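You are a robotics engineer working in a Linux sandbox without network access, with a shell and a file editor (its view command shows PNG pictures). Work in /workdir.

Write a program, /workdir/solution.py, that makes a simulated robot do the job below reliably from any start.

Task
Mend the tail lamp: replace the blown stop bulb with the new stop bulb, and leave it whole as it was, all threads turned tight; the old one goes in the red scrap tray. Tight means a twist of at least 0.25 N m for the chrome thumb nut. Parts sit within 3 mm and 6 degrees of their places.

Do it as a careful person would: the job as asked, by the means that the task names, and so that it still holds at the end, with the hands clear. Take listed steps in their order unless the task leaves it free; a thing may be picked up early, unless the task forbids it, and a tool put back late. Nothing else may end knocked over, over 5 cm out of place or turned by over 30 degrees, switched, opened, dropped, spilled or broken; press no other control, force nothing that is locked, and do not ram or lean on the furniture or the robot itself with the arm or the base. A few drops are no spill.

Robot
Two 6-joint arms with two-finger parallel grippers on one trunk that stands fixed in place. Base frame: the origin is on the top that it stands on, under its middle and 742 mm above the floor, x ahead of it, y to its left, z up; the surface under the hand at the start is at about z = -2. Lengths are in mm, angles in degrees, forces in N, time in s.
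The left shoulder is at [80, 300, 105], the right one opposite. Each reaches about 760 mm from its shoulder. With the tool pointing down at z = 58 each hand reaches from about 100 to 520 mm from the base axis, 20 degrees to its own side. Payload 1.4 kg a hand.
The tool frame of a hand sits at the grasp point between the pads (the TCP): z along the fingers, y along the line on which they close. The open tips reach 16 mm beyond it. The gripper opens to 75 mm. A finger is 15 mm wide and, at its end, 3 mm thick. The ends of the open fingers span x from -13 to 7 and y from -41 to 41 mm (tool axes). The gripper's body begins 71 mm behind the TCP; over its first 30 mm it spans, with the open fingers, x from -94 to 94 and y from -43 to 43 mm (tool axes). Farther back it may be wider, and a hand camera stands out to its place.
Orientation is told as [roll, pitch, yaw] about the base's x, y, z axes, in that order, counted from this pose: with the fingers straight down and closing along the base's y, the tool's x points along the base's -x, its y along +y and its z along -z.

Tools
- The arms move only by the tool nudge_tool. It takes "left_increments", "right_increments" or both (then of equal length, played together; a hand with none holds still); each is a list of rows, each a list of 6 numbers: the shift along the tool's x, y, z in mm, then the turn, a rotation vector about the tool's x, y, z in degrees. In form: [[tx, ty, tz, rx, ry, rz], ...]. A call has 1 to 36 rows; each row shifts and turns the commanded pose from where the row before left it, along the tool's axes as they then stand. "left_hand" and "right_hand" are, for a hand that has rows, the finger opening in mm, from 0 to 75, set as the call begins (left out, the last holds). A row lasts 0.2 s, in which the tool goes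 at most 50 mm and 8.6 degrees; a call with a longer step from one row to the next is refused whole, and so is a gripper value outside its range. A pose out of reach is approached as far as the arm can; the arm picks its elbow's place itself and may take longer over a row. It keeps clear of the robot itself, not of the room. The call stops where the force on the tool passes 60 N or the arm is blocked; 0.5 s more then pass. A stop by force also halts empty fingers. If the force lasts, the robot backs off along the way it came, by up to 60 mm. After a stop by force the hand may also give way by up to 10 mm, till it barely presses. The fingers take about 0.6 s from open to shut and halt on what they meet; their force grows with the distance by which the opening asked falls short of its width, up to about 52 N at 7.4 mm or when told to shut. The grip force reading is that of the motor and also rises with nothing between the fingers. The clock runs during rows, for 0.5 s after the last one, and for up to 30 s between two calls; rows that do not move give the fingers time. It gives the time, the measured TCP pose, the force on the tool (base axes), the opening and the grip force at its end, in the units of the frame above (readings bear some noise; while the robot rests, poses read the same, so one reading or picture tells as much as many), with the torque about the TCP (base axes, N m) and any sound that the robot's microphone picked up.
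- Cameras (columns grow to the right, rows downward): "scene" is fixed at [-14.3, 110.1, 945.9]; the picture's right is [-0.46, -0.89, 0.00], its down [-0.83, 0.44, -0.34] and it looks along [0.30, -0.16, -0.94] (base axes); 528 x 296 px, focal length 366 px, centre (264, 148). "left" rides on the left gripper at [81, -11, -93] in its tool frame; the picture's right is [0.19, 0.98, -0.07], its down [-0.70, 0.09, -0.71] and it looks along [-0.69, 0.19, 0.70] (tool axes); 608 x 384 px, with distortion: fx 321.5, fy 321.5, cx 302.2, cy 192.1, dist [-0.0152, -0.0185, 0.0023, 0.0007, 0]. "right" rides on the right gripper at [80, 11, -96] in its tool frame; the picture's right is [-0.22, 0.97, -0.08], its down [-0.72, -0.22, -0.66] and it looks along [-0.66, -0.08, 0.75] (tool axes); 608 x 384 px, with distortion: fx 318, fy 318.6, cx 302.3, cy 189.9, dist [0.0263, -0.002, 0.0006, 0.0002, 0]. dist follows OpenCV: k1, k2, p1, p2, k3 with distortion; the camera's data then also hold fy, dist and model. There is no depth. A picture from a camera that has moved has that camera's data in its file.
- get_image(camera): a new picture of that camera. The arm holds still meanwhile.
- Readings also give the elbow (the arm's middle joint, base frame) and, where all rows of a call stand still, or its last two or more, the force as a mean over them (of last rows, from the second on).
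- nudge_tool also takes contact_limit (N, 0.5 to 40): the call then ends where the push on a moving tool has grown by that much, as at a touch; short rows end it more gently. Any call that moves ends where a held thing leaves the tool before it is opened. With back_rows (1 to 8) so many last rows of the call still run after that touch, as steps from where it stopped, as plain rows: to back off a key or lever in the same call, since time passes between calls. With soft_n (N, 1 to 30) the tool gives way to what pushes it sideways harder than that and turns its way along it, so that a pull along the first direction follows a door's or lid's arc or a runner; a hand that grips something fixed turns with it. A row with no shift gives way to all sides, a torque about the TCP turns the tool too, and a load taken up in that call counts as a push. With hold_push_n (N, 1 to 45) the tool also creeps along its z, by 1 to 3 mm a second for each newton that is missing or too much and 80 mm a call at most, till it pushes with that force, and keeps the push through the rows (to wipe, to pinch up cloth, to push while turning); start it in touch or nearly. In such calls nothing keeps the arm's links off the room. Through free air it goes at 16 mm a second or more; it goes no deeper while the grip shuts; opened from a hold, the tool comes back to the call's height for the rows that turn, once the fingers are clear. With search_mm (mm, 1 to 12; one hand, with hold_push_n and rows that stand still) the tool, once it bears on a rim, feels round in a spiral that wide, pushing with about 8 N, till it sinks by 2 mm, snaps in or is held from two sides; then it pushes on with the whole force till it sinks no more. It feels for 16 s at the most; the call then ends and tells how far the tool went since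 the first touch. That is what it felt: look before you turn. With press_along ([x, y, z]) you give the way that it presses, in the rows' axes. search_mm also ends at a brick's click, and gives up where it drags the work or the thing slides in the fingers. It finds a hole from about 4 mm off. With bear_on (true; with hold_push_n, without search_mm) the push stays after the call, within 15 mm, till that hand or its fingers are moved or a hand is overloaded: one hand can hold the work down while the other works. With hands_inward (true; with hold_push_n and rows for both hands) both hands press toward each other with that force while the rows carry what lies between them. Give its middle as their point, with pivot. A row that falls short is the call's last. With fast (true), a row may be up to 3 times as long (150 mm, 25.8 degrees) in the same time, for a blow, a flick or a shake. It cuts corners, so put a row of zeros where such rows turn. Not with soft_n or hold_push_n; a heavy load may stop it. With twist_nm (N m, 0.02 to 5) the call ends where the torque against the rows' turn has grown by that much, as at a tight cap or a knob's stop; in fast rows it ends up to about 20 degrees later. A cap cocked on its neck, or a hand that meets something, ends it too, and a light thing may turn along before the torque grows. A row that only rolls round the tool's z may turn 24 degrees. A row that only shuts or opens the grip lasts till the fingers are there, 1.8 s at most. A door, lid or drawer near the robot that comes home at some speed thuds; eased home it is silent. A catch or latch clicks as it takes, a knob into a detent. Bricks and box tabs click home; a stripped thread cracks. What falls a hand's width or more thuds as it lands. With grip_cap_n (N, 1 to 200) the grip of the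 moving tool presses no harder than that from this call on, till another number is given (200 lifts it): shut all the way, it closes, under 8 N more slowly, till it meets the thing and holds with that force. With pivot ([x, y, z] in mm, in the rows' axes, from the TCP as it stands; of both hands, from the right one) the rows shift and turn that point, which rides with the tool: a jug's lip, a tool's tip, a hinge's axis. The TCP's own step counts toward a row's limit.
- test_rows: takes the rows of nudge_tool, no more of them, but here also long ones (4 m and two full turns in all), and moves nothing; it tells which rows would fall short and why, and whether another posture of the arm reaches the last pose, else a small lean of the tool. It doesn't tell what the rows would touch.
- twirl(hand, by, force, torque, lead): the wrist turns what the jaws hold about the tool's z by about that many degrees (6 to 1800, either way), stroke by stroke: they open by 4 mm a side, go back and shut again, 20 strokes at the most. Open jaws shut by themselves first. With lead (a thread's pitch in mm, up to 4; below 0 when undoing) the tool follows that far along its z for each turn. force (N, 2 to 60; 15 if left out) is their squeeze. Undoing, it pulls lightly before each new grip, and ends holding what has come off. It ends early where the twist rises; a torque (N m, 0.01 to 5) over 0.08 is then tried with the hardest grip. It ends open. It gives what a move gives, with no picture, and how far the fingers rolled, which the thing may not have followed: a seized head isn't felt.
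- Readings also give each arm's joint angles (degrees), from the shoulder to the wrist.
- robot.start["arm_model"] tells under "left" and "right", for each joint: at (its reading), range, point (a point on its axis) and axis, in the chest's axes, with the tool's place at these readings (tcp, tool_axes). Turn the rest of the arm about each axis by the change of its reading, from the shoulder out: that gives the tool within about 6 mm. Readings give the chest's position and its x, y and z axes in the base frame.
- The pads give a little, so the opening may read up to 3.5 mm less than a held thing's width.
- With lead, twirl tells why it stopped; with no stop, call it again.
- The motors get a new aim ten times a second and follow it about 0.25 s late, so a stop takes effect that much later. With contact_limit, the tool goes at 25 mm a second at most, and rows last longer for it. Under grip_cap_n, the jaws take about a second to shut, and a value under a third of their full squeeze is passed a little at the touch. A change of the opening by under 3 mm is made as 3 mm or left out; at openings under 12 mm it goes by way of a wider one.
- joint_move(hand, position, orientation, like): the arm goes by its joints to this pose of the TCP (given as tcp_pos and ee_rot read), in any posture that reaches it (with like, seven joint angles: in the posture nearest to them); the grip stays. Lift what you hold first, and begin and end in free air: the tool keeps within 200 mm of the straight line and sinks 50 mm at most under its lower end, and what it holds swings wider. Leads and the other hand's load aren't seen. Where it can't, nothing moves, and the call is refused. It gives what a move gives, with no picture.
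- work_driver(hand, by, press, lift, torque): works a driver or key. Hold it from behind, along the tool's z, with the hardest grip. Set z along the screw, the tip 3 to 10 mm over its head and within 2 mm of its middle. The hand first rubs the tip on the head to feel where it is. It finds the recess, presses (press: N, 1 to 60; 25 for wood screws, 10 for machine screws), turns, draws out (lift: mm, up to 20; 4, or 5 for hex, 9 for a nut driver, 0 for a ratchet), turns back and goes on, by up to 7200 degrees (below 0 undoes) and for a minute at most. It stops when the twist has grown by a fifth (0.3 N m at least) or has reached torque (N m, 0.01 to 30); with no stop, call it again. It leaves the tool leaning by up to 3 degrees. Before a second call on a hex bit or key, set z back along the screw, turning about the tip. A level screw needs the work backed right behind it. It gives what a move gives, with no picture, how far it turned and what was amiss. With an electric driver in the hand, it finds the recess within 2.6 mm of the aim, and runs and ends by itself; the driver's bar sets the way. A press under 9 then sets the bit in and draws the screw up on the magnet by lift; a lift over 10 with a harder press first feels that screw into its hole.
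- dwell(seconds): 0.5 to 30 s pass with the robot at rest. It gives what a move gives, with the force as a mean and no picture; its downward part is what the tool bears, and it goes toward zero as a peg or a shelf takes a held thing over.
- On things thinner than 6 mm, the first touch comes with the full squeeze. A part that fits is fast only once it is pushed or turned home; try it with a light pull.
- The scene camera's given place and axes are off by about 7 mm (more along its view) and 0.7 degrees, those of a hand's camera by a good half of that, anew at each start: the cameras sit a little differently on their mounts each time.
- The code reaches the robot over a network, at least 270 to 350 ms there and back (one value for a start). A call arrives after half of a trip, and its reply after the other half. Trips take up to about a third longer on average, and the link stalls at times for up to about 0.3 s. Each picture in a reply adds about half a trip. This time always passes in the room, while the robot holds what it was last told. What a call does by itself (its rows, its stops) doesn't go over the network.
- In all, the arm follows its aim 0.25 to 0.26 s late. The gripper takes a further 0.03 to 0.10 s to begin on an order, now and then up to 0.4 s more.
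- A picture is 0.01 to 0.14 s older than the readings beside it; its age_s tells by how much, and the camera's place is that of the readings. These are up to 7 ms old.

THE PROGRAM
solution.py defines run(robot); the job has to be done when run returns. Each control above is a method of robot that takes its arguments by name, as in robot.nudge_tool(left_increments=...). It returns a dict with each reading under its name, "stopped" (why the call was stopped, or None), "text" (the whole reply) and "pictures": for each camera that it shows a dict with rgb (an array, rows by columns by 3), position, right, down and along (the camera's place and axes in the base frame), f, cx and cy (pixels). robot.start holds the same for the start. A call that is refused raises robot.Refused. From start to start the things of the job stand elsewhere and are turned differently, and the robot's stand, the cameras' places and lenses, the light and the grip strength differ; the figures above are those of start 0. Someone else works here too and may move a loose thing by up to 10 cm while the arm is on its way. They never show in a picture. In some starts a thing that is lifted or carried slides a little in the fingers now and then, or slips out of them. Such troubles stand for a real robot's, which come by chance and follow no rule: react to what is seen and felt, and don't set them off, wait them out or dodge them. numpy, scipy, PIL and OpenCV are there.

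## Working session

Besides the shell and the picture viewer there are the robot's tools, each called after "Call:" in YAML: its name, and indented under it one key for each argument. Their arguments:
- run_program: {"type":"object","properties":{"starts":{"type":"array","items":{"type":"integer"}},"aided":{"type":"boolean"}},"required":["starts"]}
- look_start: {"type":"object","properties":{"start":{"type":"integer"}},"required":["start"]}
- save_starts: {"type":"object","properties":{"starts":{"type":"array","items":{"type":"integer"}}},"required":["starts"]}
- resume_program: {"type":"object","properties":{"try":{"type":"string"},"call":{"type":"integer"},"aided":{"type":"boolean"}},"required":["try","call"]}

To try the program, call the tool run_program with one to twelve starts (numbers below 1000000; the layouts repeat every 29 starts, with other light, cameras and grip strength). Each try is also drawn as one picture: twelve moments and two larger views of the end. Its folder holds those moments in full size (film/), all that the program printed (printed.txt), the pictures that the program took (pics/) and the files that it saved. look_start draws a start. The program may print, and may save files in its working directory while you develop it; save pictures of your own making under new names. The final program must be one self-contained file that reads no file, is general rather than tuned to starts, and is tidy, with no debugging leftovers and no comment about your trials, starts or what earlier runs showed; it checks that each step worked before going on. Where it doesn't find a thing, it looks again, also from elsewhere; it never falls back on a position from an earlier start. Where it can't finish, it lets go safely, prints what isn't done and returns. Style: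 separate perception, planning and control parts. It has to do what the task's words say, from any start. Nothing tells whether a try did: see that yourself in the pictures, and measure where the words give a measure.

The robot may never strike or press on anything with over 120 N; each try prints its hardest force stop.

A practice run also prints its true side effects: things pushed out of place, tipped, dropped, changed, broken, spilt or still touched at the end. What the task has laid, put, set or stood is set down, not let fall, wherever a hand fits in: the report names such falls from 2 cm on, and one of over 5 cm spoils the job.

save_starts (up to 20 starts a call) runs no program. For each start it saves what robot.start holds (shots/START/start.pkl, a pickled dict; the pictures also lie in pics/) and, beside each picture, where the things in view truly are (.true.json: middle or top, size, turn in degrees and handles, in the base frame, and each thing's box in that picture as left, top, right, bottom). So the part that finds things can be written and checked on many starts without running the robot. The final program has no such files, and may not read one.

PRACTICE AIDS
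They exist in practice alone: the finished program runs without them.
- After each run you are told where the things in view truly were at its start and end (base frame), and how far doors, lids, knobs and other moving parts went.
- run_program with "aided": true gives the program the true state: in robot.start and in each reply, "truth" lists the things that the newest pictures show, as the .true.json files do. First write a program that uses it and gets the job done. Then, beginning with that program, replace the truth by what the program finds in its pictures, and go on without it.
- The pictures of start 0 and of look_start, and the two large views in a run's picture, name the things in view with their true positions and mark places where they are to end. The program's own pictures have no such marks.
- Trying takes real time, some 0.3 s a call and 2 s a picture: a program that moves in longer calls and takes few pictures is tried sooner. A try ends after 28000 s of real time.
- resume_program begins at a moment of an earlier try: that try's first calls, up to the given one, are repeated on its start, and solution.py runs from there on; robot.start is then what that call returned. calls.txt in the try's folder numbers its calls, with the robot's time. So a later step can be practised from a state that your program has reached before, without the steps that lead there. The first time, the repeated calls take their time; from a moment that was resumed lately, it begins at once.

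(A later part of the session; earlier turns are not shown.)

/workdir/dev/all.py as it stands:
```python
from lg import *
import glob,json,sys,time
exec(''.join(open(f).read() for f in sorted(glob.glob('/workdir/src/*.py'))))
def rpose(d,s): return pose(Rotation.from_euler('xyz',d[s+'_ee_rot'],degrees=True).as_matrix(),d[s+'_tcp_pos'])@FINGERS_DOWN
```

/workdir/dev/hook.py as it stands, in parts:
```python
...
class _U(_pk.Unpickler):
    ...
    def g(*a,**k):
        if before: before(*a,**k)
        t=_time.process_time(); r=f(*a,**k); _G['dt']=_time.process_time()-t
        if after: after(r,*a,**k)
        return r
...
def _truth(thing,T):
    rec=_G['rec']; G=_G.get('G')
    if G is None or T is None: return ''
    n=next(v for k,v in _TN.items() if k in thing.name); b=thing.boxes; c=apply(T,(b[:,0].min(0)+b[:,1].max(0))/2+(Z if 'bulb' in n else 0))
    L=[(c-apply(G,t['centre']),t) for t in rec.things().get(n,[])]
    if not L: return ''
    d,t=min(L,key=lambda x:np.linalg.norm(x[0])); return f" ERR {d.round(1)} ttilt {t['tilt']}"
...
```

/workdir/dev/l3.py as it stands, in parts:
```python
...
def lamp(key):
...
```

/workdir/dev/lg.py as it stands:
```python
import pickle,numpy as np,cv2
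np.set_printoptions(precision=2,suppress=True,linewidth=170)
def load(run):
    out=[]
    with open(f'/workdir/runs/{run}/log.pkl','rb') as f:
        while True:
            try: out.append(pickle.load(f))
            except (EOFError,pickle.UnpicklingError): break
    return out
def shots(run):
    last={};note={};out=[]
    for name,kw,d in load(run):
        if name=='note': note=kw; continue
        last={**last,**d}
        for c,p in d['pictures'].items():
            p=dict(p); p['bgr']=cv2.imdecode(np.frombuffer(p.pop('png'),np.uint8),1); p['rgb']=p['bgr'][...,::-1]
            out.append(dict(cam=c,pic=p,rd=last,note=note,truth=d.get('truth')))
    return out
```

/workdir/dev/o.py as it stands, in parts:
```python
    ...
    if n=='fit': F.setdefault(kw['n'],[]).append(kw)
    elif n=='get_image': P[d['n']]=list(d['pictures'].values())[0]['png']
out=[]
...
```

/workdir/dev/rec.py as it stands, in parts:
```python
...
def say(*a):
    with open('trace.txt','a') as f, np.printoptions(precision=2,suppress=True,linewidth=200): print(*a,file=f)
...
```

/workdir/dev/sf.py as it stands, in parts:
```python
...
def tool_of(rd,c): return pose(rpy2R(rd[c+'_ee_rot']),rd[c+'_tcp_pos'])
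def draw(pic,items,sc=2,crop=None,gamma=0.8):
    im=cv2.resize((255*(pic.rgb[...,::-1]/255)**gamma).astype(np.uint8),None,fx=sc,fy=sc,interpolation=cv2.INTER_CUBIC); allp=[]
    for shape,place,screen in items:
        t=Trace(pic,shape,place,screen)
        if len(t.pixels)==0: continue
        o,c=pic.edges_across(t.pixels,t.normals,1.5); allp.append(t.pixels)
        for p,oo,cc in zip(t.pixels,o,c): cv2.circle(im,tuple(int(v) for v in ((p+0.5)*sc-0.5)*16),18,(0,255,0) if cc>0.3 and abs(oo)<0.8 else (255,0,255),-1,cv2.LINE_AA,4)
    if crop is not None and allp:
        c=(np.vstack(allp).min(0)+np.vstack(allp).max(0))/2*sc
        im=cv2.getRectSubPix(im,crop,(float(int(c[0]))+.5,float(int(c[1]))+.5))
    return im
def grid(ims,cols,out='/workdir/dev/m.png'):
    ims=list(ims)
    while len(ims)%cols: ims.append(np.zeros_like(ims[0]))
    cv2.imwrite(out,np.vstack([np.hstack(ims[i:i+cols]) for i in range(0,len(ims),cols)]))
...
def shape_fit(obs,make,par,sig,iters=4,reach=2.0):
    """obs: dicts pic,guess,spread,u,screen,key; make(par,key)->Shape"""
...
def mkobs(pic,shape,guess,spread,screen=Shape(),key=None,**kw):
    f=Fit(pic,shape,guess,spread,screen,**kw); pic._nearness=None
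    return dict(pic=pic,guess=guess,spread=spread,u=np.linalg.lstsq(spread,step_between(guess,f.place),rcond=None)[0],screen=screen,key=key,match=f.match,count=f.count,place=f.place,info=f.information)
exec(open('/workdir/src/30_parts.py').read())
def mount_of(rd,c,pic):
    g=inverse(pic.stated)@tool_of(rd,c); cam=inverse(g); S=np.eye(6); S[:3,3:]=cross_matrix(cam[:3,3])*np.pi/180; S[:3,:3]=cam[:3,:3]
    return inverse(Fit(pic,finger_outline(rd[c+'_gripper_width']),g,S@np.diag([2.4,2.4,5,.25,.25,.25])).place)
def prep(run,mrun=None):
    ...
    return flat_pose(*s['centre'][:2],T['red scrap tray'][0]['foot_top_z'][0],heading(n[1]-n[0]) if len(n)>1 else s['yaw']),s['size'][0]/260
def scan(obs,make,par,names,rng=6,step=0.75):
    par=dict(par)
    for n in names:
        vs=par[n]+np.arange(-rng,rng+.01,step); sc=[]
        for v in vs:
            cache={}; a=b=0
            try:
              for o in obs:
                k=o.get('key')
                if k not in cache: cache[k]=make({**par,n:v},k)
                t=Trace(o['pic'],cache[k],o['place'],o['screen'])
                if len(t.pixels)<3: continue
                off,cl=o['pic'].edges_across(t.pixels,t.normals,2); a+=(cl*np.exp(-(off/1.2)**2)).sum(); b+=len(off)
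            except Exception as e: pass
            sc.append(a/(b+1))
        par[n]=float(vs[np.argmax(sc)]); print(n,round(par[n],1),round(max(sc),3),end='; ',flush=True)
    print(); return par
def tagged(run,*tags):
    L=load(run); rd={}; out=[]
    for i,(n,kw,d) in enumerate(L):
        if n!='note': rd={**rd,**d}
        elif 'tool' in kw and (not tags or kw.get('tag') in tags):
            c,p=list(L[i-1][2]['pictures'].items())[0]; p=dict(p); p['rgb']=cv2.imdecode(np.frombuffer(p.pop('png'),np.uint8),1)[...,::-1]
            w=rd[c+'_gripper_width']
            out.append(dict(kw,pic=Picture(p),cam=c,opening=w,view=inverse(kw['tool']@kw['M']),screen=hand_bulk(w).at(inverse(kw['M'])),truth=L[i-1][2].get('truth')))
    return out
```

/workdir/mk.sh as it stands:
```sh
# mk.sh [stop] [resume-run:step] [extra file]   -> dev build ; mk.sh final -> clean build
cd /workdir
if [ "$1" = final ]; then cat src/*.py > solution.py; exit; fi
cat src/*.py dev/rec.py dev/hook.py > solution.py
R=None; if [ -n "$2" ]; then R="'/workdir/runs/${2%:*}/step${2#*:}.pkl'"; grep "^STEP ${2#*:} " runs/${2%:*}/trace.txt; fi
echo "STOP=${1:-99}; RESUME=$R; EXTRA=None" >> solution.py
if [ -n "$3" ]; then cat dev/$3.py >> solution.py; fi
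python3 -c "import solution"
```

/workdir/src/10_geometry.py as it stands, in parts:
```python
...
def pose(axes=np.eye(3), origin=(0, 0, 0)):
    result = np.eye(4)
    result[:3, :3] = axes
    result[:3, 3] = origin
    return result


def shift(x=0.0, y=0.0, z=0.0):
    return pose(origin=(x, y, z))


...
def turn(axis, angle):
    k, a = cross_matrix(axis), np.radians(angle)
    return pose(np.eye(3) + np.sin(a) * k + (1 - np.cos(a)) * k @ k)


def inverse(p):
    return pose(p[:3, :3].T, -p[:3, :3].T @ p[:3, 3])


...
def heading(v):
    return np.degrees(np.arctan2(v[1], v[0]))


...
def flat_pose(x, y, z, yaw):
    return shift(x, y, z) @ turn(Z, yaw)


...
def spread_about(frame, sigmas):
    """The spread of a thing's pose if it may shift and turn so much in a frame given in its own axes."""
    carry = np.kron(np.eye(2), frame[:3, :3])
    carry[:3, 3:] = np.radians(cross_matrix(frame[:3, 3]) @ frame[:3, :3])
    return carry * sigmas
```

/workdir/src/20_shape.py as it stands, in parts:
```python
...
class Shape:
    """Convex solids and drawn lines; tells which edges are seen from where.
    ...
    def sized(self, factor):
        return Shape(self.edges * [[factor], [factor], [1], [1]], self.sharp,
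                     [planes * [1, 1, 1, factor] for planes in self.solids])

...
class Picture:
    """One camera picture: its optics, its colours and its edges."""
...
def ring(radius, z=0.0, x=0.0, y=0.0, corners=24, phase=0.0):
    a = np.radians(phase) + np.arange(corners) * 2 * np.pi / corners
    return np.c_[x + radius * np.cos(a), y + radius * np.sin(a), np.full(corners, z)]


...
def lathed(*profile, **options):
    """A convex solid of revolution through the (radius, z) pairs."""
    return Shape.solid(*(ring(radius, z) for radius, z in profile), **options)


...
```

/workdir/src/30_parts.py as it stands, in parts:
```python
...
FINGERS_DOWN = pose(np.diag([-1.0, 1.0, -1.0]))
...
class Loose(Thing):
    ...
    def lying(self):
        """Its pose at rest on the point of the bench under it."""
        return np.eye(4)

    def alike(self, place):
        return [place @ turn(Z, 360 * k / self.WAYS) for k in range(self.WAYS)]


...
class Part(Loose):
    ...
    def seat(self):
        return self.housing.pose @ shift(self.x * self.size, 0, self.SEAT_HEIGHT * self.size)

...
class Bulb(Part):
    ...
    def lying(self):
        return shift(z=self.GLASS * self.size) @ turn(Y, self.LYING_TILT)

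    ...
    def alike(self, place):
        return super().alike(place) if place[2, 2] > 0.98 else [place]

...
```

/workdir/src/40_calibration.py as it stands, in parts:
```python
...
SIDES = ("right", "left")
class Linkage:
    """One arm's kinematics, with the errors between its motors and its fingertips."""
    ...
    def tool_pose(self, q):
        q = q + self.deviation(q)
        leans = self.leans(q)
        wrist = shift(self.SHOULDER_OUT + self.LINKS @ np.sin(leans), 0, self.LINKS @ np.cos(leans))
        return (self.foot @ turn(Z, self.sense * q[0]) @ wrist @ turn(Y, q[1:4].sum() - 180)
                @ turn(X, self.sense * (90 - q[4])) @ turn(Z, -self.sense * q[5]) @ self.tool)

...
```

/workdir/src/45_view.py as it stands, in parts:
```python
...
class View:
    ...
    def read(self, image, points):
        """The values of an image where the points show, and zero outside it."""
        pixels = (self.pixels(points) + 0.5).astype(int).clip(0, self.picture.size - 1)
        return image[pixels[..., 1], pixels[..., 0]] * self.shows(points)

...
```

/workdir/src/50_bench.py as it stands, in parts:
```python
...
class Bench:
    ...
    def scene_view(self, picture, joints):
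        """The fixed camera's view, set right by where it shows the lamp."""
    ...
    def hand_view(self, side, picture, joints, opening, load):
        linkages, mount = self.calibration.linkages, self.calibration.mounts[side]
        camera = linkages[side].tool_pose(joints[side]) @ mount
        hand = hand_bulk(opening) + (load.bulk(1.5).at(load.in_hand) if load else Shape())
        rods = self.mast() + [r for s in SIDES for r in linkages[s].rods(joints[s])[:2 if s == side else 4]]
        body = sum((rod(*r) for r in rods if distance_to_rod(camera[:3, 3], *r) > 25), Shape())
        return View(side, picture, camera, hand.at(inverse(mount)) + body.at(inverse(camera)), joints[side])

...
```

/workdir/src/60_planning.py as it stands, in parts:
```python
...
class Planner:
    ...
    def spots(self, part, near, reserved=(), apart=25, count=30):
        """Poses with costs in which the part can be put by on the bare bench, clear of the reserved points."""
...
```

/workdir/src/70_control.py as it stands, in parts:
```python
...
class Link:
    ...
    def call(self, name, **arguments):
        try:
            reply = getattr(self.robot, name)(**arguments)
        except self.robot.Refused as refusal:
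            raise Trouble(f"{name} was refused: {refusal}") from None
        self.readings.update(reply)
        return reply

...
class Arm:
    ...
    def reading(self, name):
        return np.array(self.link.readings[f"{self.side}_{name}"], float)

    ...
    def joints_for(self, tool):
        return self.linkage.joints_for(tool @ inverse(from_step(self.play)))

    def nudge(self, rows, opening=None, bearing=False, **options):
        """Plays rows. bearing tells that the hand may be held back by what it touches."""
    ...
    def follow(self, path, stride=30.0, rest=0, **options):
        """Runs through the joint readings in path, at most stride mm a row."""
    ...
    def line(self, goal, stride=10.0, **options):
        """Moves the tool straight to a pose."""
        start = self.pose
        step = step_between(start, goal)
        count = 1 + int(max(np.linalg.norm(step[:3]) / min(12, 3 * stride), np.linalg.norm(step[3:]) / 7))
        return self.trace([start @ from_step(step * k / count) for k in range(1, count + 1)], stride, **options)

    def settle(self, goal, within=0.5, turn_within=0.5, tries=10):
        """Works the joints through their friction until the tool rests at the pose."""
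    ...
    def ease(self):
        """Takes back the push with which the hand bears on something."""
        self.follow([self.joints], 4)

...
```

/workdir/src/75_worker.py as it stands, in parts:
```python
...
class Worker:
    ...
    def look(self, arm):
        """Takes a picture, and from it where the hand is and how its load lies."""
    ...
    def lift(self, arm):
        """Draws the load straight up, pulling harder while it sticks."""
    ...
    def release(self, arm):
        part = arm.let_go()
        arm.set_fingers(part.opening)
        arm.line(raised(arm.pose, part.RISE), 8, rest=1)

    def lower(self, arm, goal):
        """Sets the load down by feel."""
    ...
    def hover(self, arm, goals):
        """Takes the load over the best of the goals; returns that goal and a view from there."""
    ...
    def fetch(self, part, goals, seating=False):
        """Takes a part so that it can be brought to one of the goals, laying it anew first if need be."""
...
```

View /workdir/dev/m.png

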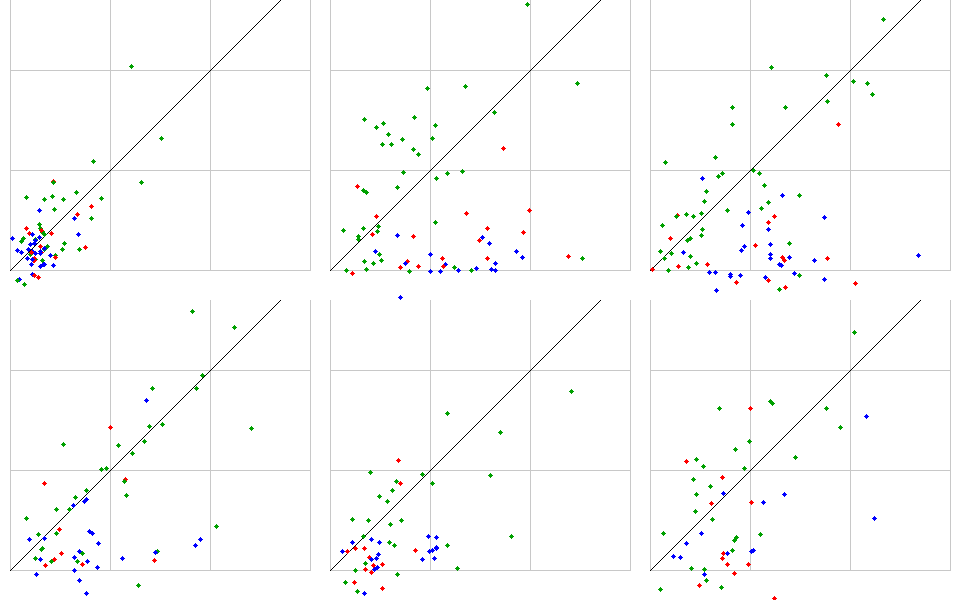

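```bash
cd /workdir/dev && cat >> all.py <<'E'
import gzip
class _U(pickle.Unpickler):
    def persistent_load(s,n): return None if n[0]=='@' else globals()[n]
def state(run,k): return _U(gzip.open(f'/workdir/runs/{run}/step{k}.pkl')).load()[0]
@functools.lru_cache(None)
def pics(run):
    rd={}; out={}
    for n,kw,d in load(run):
        rd={**rd,**d}
        if n=='get_image': out[d['n']]=(kw['camera'],d['pictures'][kw['camera']],rd)
    return out
def getview(run,n,bench):
    c,p,rd=pics(run)[n]; p=Picture(dict(p,rgb=cv2.imdecode(np.frombuffer(p['png'],np.uint8),1)[...,::-1])); q={s:Linkage(s).joints_for(rpose(rd,s)) for s in SIDES}
    v=bench.scene_view(p,q) if c=='scene' else bench.hand_view(c,p,q,rd[c+'_gripper_width'],None); v.rd=rd; return v
_s=open('/workdir/dev/sf.py').read(); exec(_s[_s.index('def draw'):_s.index("exec(open('/workdir/src/30")]); exec(_s[_s.index('def scan'):_s.index('def tagged')])
E
cat > m3.py <<'E'
from all import *
R='014_start0'; b=state(R,10).bench; k=b.calibration.size; M=b.calibration.mounts; B=b.lamp.new_bulb
def bulb(p,key=None):
    a=np.radians(np.arange(-15,90,15)); g=lathed((p['rn'],p['z1']),(p['rm'],-8),*zip(11.9*np.cos(a),p['G']*np.sin(a)),crease=89)
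    return (g+lathed((p['rc'],p['z1']),(p['rc'],p['z2']))+lathed((p['cap'],p['z2']),(p['cap'],-p['L']))+lathed((p['rt'],-p['L']),(p['rt'],-p['L']-p['h']))).sized(k)
par=dict(G=11.9,rm=9.9,rn=7.8,rc=9.2,z1=-14,z2=-15.5,cap=7.5,L=31,rt=4.5,h=1.2); obs=[]
for n,sl,fl in ((442,53,0),(445,53,0),(450,53,0),(279,68,180),(283,68,180)):
    v=getview(R,n,b); g=inverse(M['right'])@inverse(turn(Y,-sl)@turn(Z,fl)@shift(z=7)@FINGERS_DOWN); obs.append(mkobs(v.picture,bulb(par),g,np.diag([1.5,1,1.5,3,4,.01]),v.robot))
for n,P in [(n,(387,-66,0,-142.5)) for n in (38,265,269,271,273)]+[(n,(188,-148,0,-82)) for n in (291,293,295,297,306,310,360,429,431,435)]:
    v=getview(R,n,b); g=flat_pose(*P)@B.lying(); obs.append(mkobs(v.picture,bulb(par),inverse(v.camera)@g,spread_about(inverse(pose(g[:3,:3])),[2,2,1,.3,.3,3]),v.robot))
for n in (252,255):
    v=getview(R,n,b); obs.append(mkobs(v.picture,bulb(par),inverse(M['right'])@inverse(shift(z=4)@FINGERS_DOWN),np.diag([1.5,1,1.5,2,2,.01]),v.robot))
par=shape_fit(obs,bulb,par,{n:1 for n in par},7,2.5)
ims=[draw(o['pic'],[(bulb(par),o['place'],o['screen'])],2.4,(250,310)) for o in obs[:2]+obs[3:4]+obs[-3:-1]]
for o in obs[:3]: print(o['u']*[1.5,1,1.5,3,4,.01],o['match'])
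def nut(p,key=None): return (lathed((p['r'],p['z0']),(p['r'],14.9))+Shape.line(ring(p['rh'],14.9))+lathed((p['rb'],0),(p['rb'],p['z0']))).sized(k)
par=dict(r=12.1,z0=3.5,rh=3,rb=8); obs=[]
for n in (123,126,187,190,579,582,585):
    v=getview(R,n,b); obs.append(mkobs(v.picture,nut(par),inverse(M['right'])@inverse(shift(z=19.5)@FINGERS_DOWN),np.diag([1,.5,.7,.5,.5,.01]),v.robot))
for n,P in ((564,(307.6,-261,0)),(568,(307.6,-261,0)),(41,(267.8,19.5,60.3)),(133,(297,-202.7,62.1)),(398,(307.6,-261,0)),(532,(307.6,-261,0)),(491,(307.6,-261,0)),(419,(307.6,-261,0))):
    v=getview(R,n,b); obs.append(mkobs(v.picture,nut(par),inverse(v.camera)@shift(*P),np.diag([2,2,.8,.3,.3,.01]),v.robot))
obs=[o for o in obs if o['count']>20]
par=shape_fit(obs,nut,par,{n:1 for n in par},6,2.5)
for o in obs[:7]: print(o['u'][:3]*[1,.5,.7],round(o['match'],2),end=' ')
ims+=[draw(o['pic'],[(nut(par),o['place'],o['screen'])],3,(250,310)) for o in obs[6:11]]
grid(ims,5)
E
python3 m3.py | grep -v '^it [1-4]'
```

```text
it 0 match 0.603 step 0.95
it 5 match 0.658 step 0.23
it 6 match 0.662 step 0.24
{'G': 12.5, 'rm': 10.4, 'rn': 7.91, 'rc': 8.95, 'z1': -14.71, 'z2': -14.8, 'cap': 7.42, 'L': 31.61, 'rt': 5.35, 'h': 0.61}
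sd>0.15 {'G': 0.19, 'z1': 0.16, 'z2': 0.17, 'L': 0.18, 'rt': 0.16}
[ 0.75 -0.17  0.32  0.24 -2.29  0.  ] 0.7154265366358803
[-1.65  0.19  0.03  0.09  2.12 -0.  ] 0.6054980442986828
[-1.6   0.18  0.06  0.28  1.94  0.  ] 0.5863496083130552
it 0 match 0.665 step 0.36
it 5 match 0.68 step 0.01
{'r': 12.12, 'z0': 4.0, 'rh': 3.2, 'rb': 7.97}
sd>0.15 {'rb': 0.38}
[-0.29 -0.13  0.36] 0.69 [-0.05 -0.21  0.07] 0.54 [-0.33 -0.23  0.37] 0.63 [-0.05 -0.16  0.09] 0.6 [-0.66 -0.02 -0.77] 0.63 [-0.6  -0.12 -0.87] 0.68 [-0.72 -0.06 -0.67] 0.7 
```

View /workdir/dev/m.png

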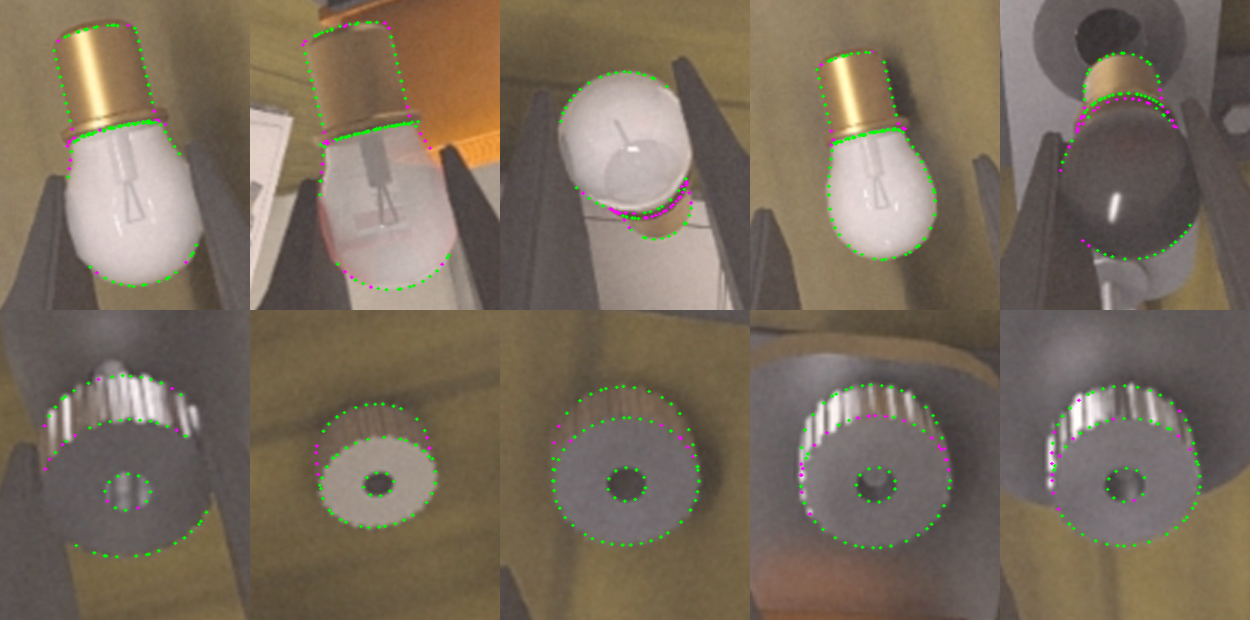

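```bash
cd /workdir/dev && python3 - <<'E'
s=open('m3.py').read()
s=s[:s.index('def nut')]+'grid(ims,5)\n'
s=s.replace("lathed((p['rc'],p['z1']),(p['rc'],p['z2']))","lathed((p['rn'],p['z1']),(p['rc'],p['z1']-.7),(p['rc'],p['z2']),crease=100)").replace("(p['rm'],-8),","(p['rm'],-8),(p['rl'],-11.5),").replace("+lathed((p['rt'],-p['L']),(p['rt'],-p['L']-p['h']))","").replace("(p['cap'],-p['L']))","(p['cap'],-p['L']),(p['rt'],-p['L']-p['h']),crease=100)")
s=s.replace("G=11.9,rm=9.9,rn=7.8,rc=9.2,z1=-14,z2=-15.5,cap=7.5,L=31,rt=4.5,h=1.2","G=12.5,rm=10.4,rl=8.8,rn=7.6,rc=8.9,z1=-14.7,z2=-17,cap=7.42,L=31.5,rt=5,h=1.0")
open('m4.py','w').write(s)
E
python3 m4.py | grep -v '^it [1-5]'
cd ..; cat > dev/x1.py <<'E'
def EXTRA(j):
    b=j.bench.lamp.old_bulb; spots=j.planner.spots(b,b.seat); goals=[(p,0.) for p in b.alike(b.seat)]
    a=j.fetch(b,goals,True); goal=flat_pose(*b.seat[:3,3],heading((a.pose@b.in_hand)[:3,0]))
    T=lambda h,d=(0,0): shift(*d,h)@goal@inverse(b.in_hand); rel=lambda:((a.pose@b.in_hand@shift(z=-31))-b.seat@shift(z=-31))[:3,3]
    for d in ((0,0),(1,0),(2,0),(3,0),(-1,0),(-2,0),(0,1),(0,2),(0,-1),(0,-2)):
        a.line(T(24,d),4); a.line(T(19,d),2); a.settle(T(18,d),.4,.4,6); r0=rel()
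        a.line(T(8,d),1.5,bearing=True,rest=1); r1=rel(); f1=a.reading('force')
        if r1[2]<13: a.line(T(1,d),1.5,bearing=True,rest=1)
        say('XX',d,r0,r1,f1,rel(),a.reading('force'))
    a.line(T(24),4); a.line(T(19),2); a.settle(T(18),.4,.4,6)
    for h in (8,0,-8,-16,-24,-32): a.line(T(h),2,bearing=True,rest=1); say('XX press',h,rel(),a.reading('force'))
    a.ease(); j.lift(a); j.look(a)
    p=min(spots,key=lambda s:s[1])[0]; g,_=j.hover(a,[(x,0.) for x in b.alike(shift(*p[:2,3],31.5))]); j.lower(a,g); j.release(a); j.look(a); say('XX stood',_truth(b,b.pose)); j.link.call('dwell',seconds=10); j.look(a); say('XX stood',_truth(b,b.pose))
E
sh mk.sh 99 014_start0:5 x1
```

```text
it 0 match 0.694 step 0.31
it 6 match 0.706 step 0.06
{'G': 12.28, 'rm': 10.58, 'rl': 8.8, 'rn': 7.8, 'rc': 9.26, 'z1': -15.15, 'z2': -17.2, 'cap': 7.47, 'L': 31.71, 'rt': 5.07, 'h': 0.94}
sd>0.15 {'G': 0.19, 'rl': 1.0, 'z1': 0.18, 'z2': 0.18, 'L': 0.19, 'rt': 0.74, 'h': 0.24}
[ 1.31 -0.2   0.56  0.35 -0.28  0.  ] 0.7314831230053876
[-1.07  0.16  0.29  0.    1.85 -0.  ] 0.6469191455697028
[-1.01  0.13  0.32  0.19  1.61  0.  ] 0.6129695495417471
STEP 5 scrap the blown bulb call 238 t 738.6 cpu 97
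```

Call:
resume_program:
  try: "014_start0"
  call: 238
  aided: true

```text
start 0: the program ran to its end; ended at 1001 s after 130 calls; force stops 0; side effects: the hand isn't clear of tl blown; picture: runs/015_start0/film.png
truly, at the start (base frame, mm): amber tail lens middle [274.0, -56.0, 64.0], turned -83.0 degrees; red tail lens middle [283.0, -133.0, 64.0], turned -83.0 degrees; chrome lamp surround middle [279.0, -95.0, 53.0], turned -83.0 degrees; new stop bulb middle [393.0, -65.0, 8.0], turned 97.0 degrees; chrome thumb nut middle [266.0, 16.0, 65.0], turned -83.0 degrees; chrome thumb nut middle [292.0, -205.0, 67.0], turned -56.0 degrees; red scrap tray inside top [293.0, 202.0, 2.0], turned -66.0 degrees; spares block middle [375.0, -409.0, 9.0], turned -71.0 degrees; red scrap tray middle [293.0, 202.0, 11.0], turned -66.0 degrees; bearing grease tub middle [500.0, 569.0, 42.0], turned -101.0 degrees; tail lamp leaflet middle [550.0, -3.0, 141.0], turned -86.0 degrees; primer aerosol middle [636.0, -671.0, 104.0], turned -141.0 degrees
truly, at the end (base frame, mm): amber tail lens middle [275.0, -56.0, 64.0], turned -83.0 degrees; red tail lens middle [401.0, -285.0, 16.0], turned -144.0 degrees; chrome lamp surround middle [254.0, -382.0, 2.0], turned 111.0 degrees; new stop bulb middle [393.0, -65.0, 8.0], turned 97.0 degrees; chrome thumb nut middle [230.0, 83.0, 5.0], turned 10.0 degrees; blown stop bulb middle [198.0, -121.0, 19.0], turned 74.0 degrees; red scrap tray inside top [293.0, 202.0, 2.0], turned -66.0 degrees; red scrap tray middle [293.0, 202.0, 11.0], turned -66.0 degrees; spares block middle [375.0, -409.0, 9.0], turned -71.0 degrees; tail lamp leaflet middle [550.0, -3.0, 141.0], turned -86.0 degrees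; bearing grease tub middle [500.0, 569.0, 42.0], turned -101.0 degrees
```

```bash
cd /workdir && grep -E 'XX|heard|TROUBLE|inhand|Error' runs/015_start0/trace.txt | sed 's/  */ /g' | cut -c1-170
```

```text
 #251 nudge right=6 t=765.3 [ 282.5 -132.5 101.9] [ -0.9 0.9 -66.3] [ 0.3 0.5 -2.3] w 21.4 25.2 >> heard: pop
inhand blown bulb [(0.69, 77), (0.69, 79)] [ 0.47 -0.28 1.59 0.82 2.28 0. ] ERR [ 0. -1.2 1.4] ttilt 1
XX (0, 0) [-0.42 0.16 18. ] [ 1.95 1.64 16.19] [ 0.6 -0.7 7.6] [ 1.95 1.64 16.19] [ 0.6 -0.7 7.6]
XX (1, 0) [ 1.08 0.17 17.1 ] [-0.62 -0.09 8.5 ] [0.9 1. 1.1] [-0.78 0.51 2.43] [-0.4 -0.2 2.4]
XX (2, 0) [ 1.71 -0.13 17.93] [-0.67 0.27 8.85] [-0.8 -0.9 0.5] [-0.43 -0.01 2.37] [-0.8 0.9 4. ]
XX (3, 0) [ 2.64 -0.22 17.61] [ 3.16 0.69 16.47] [ 0.5 -0.1 8.7] [ 3.16 0.69 16.47] [ 0.5 -0.1 8.7]
XX (-1, 0) [-1.04 0.03 18.22] [-0.7 0.35 9.1 ] [0. 0.1 0.7] [-0.85 0.49 2.51] [-0.9 -0.3 2.4]
XX (-2, 0) [-2.26 0.7 18.7 ] [-2. 1.21 16.24] [2.3 1.2 8.7] [-2. 1.21 16.24] [2.3 1.2 8.7]
XX (0, 1) [-0.84 0.31 17.41] [-0.19 1.27 9.92] [-1.1 -0.1 1.6] [-0.36 0.89 3.3 ] [ 0.3 -0.5 1.6]
XX (0, 2) [ 0.07 2.05 18.1 ] [-0.81 1.68 8.97] [-0.1 -0.3 0.9] [-0.58 0.91 2.79] [ 1.6 -0.6 1.9]
XX (0, -1) [-0.15 -0.94 17.82] [-0.46 0.49 8. ] [-0.2 0.3 0.7] [-0.29 0.89 2.31] [ 0.6 -0.4 3.3]
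XX (0, -2) [-0.62 -2.08 18.12] [-0.02 0.02 10.61] [-0.3 0. 1.6] [0.04 0.54 2.61] [1.8 1. 1.7]
XX press 8 [-0.68 0.13 8.61] [-1.2 -0.4 -1.2]
XX press 0 [-0.48 0.7 2.62] [ 1.3 -0.5 2.6]
XX press -8 [-0.26 1.28 2.13] [ 0.9 -0.3 9. ]
XX press -16 [-0.04 1.67 1.49] [ 1.2 -2.5 14.3]
XX press -24 [-0.06 1.98 1.16] [ 0. -2.3 19. ]
XX press -32 [-0.07 1.97 0.09] [-0.8 -4.4 23. ]
inhand blown bulb [(0.68, 77), (0.68, 77)] [-0.4 -0.02 0.71 -0.89 -0.22 -0. ] ERR [ 0.3 -0. 2.3] ttilt 1
inhand blown bulb [(0.68, 76), (0.68, 77)] [-0.25 0.21 0.06 -0.24 -0.98 0. ] ERR [-1. -0.2 1.6] ttilt 1
XX stood ERR [-1.1 -0. 1.2] ttilt 0
XX stood ERR [-1.1 -0. 1.3] ttilt 0
```

```bash
cd /workdir && cat > dev/x2.py <<'E'
def EXTRA(j):
    a=j.arms['right']; rng=np.random.default_rng(1); K=a.nominal
    for q0 in ([0,-10,120,30,45,-54],[-5,20,85,72,90,60]):
        q0=np.array(q0,float); a.follow([q0],rest=1)
        for name in ('back','dither','fastdither'):
            out=[]
            for t in range(4):
                goal=q0+rng.normal(size=6)*1.0; cmd=goal.copy(); a.follow([cmd],rest=1,bearing=True); e=[]
                for it in range(4):
                    if it: cmd=cmd+goal-a.joints
                    h=np.array([.4,.9,.8,-.7,.6,.8])
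                    path=[cmd-1.3*h,cmd-1.3*h,cmd-.65*h,cmd] if name=='back' else [cmd+h*s*(-1)**(k+1) for k,s in enumerate((1,.85,.7,.55,.4,.25,.1,0)) for _ in range(2 if name=='dither' else 1)]
                    a.follow(path,40,bearing=True,rest=1); e.append(np.r_[np.linalg.norm((a.read_pose-K.tool_pose(goal))[:3,3]),a.joints-goal])
                out.append(e)
            out=np.array(out); say('XX',name,out[:,:,0].round(1).tolist(),np.sqrt((out[:,1:,1:]**2).mean((0,1))))
    P=[]
    for i in range(6): a.nudge([a.STILL]); P.append(np.r_[a.reading('tcp_pos'),a.reading('ee_rot')])
    say('XX still',np.std(P,0))
E
sh mk.sh 99 "" x2
```

```text
(no output)
```

Call:
run_program:
  starts: [0]
  aided: true

```text
start 0: the program ran to its end; ended at 332 s after 128 calls; force stops 0; side effects: none; picture: runs/016_start0/film.png
truly, at the start (base frame, mm): amber tail lens middle [274.0, -56.0, 64.0], turned -83.0 degrees; red tail lens middle [283.0, -133.0, 64.0], turned -83.0 degrees; chrome lamp surround middle [279.0, -95.0, 53.0], turned -83.0 degrees; new stop bulb middle [393.0, -65.0, 8.0], turned 97.0 degrees; chrome thumb nut middle [266.0, 16.0, 65.0], turned -83.0 degrees; chrome thumb nut middle [292.0, -205.0, 67.0], turned -56.0 degrees; red scrap tray inside top [293.0, 202.0, 2.0], turned -66.0 degrees; spares block middle [375.0, -409.0, 9.0], turned -71.0 degrees; red scrap tray middle [293.0, 202.0, 11.0], turned -66.0 degrees; bearing grease tub middle [500.0, 569.0, 42.0], turned -101.0 degrees; tail lamp leaflet middle [550.0, -3.0, 141.0], turned -86.0 degrees; primer aerosol middle [636.0, -671.0, 104.0], turned -141.0 degrees
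truly, at the end (base frame, mm): amber tail lens middle [274.0, -56.0, 64.0], turned -83.0 degrees; red tail lens middle [283.0, -133.0, 64.0], turned -83.0 degrees; chrome lamp surround middle [279.0, -95.0, 53.0], turned -83.0 degrees; new stop bulb middle [393.0, -65.0, 8.0], turned 97.0 degrees; chrome thumb nut middle [266.0, 16.0, 65.0], turned -83.0 degrees; chrome thumb nut middle [292.0, -205.0, 67.0], turned -56.0 degrees; red scrap tray inside top [293.0, 202.0, 2.0], turned -66.0 degrees; spares block middle [375.0, -409.0, 9.0], turned -71.0 degrees; red scrap tray middle [293.0, 202.0, 11.0], turned -66.0 degrees; bearing grease tub middle [500.0, 569.0, 42.0], turned -101.0 degrees; tail lamp leaflet middle [550.0, -3.0, 141.0], turned -86.0 degrees; primer aerosol middle [636.0, -671.0, 104.0], turned -141.0 degrees
```

```bash
cd /workdir && grep -E 'XX|heard|TROUBLE|Error' runs/016_start0/trace.txt | sed 's/  */ /g' | cut -c1-190
```

```text
XX back [[2.9, 1.4, 1.7, 1.1], [2.0, 0.8, 2.5, 1.3], [4.7, 0.5, 1.1, 1.1], [6.1, 0.3, 0.6, 2.8]] [0.13 0.21 0.17 0.25 0.22 0.26]
XX dither [[1.8, 1.6, 1.1, 1.6], [0.7, 3.0, 3.5, 0.4], [2.1, 1.9, 2.3, 2.6], [1.0, 0.9, 1.4, 1.6]] [0.13 0.14 0.34 0.35 0.17 0.22]
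XX fastdither [[1.7, 2.2, 0.5, 1.2], [3.0, 1.5, 1.5, 1.1], [1.8, 2.5, 0.8, 1.9], [1.7, 2.0, 1.2, 1.4]] [0.08 0.18 0.2 0.2 0.13 0.14]
XX back [[4.6, 0.8, 0.8, 0.4], [3.9, 1.4, 3.2, 0.7], [2.3, 1.3, 1.2, 1.4], [4.3, 2.2, 2.1, 0.4]] [0.12 0.11 0.32 0.26 0.2 0.23]
XX dither [[1.1, 1.0, 1.0, 1.9], [1.2, 1.6, 1.6, 0.6], [2.5, 1.0, 1.1, 2.2], [1.1, 1.2, 1.1, 1.1]] [0.11 0.13 0.17 0.23 0.14 0.2 ]
XX fastdither [[1.5, 2.0, 2.5, 1.9], [1.2, 1.3, 1.2, 1.5], [0.8, 1.3, 1.0, 0.9], [0.7, 1.5, 0.3, 0.5]] [0.09 0.1 0.24 0.23 0.11 0.14]
XX still [0. 0. 0. 0. 0. 0.]
```

```bash
cd /workdir && ls && wc -l src/* && cat mk.sh
```

```text
dev
mk.sh
old
pics
runs
shots
solution.py
src
start0
  109 src/10_geometry.py
  276 src/20_shape.py
  290 src/30_parts.py
  156 src/40_calibration.py
  226 src/45_view.py
  113 src/50_bench.py
  217 src/60_planning.py
  152 src/70_control.py
  248 src/75_worker.py
  184 src/80_job.py
 1971 total
# mk.sh [stop] [resume-run:step] [extra file]   -> dev build ; mk.sh final -> clean build
cd /workdir
if [ "$1" = final ]; then cat src/*.py > solution.py; exit; fi
cat src/*.py dev/rec.py dev/hook.py > solution.py
R=None; if [ -n "$2" ]; then R="'/workdir/runs/${2%:*}/step${2#*:}.pkl'"; grep "^STEP ${2#*:} " runs/${2%:*}/trace.txt; fi
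echo "STOP=${1:-99}; RESUME=$R; EXTRA=None" >> solution.py
if [ -n "$3" ]; then cat dev/$3.py >> solution.py; fi
python3 -c "import solution"
```

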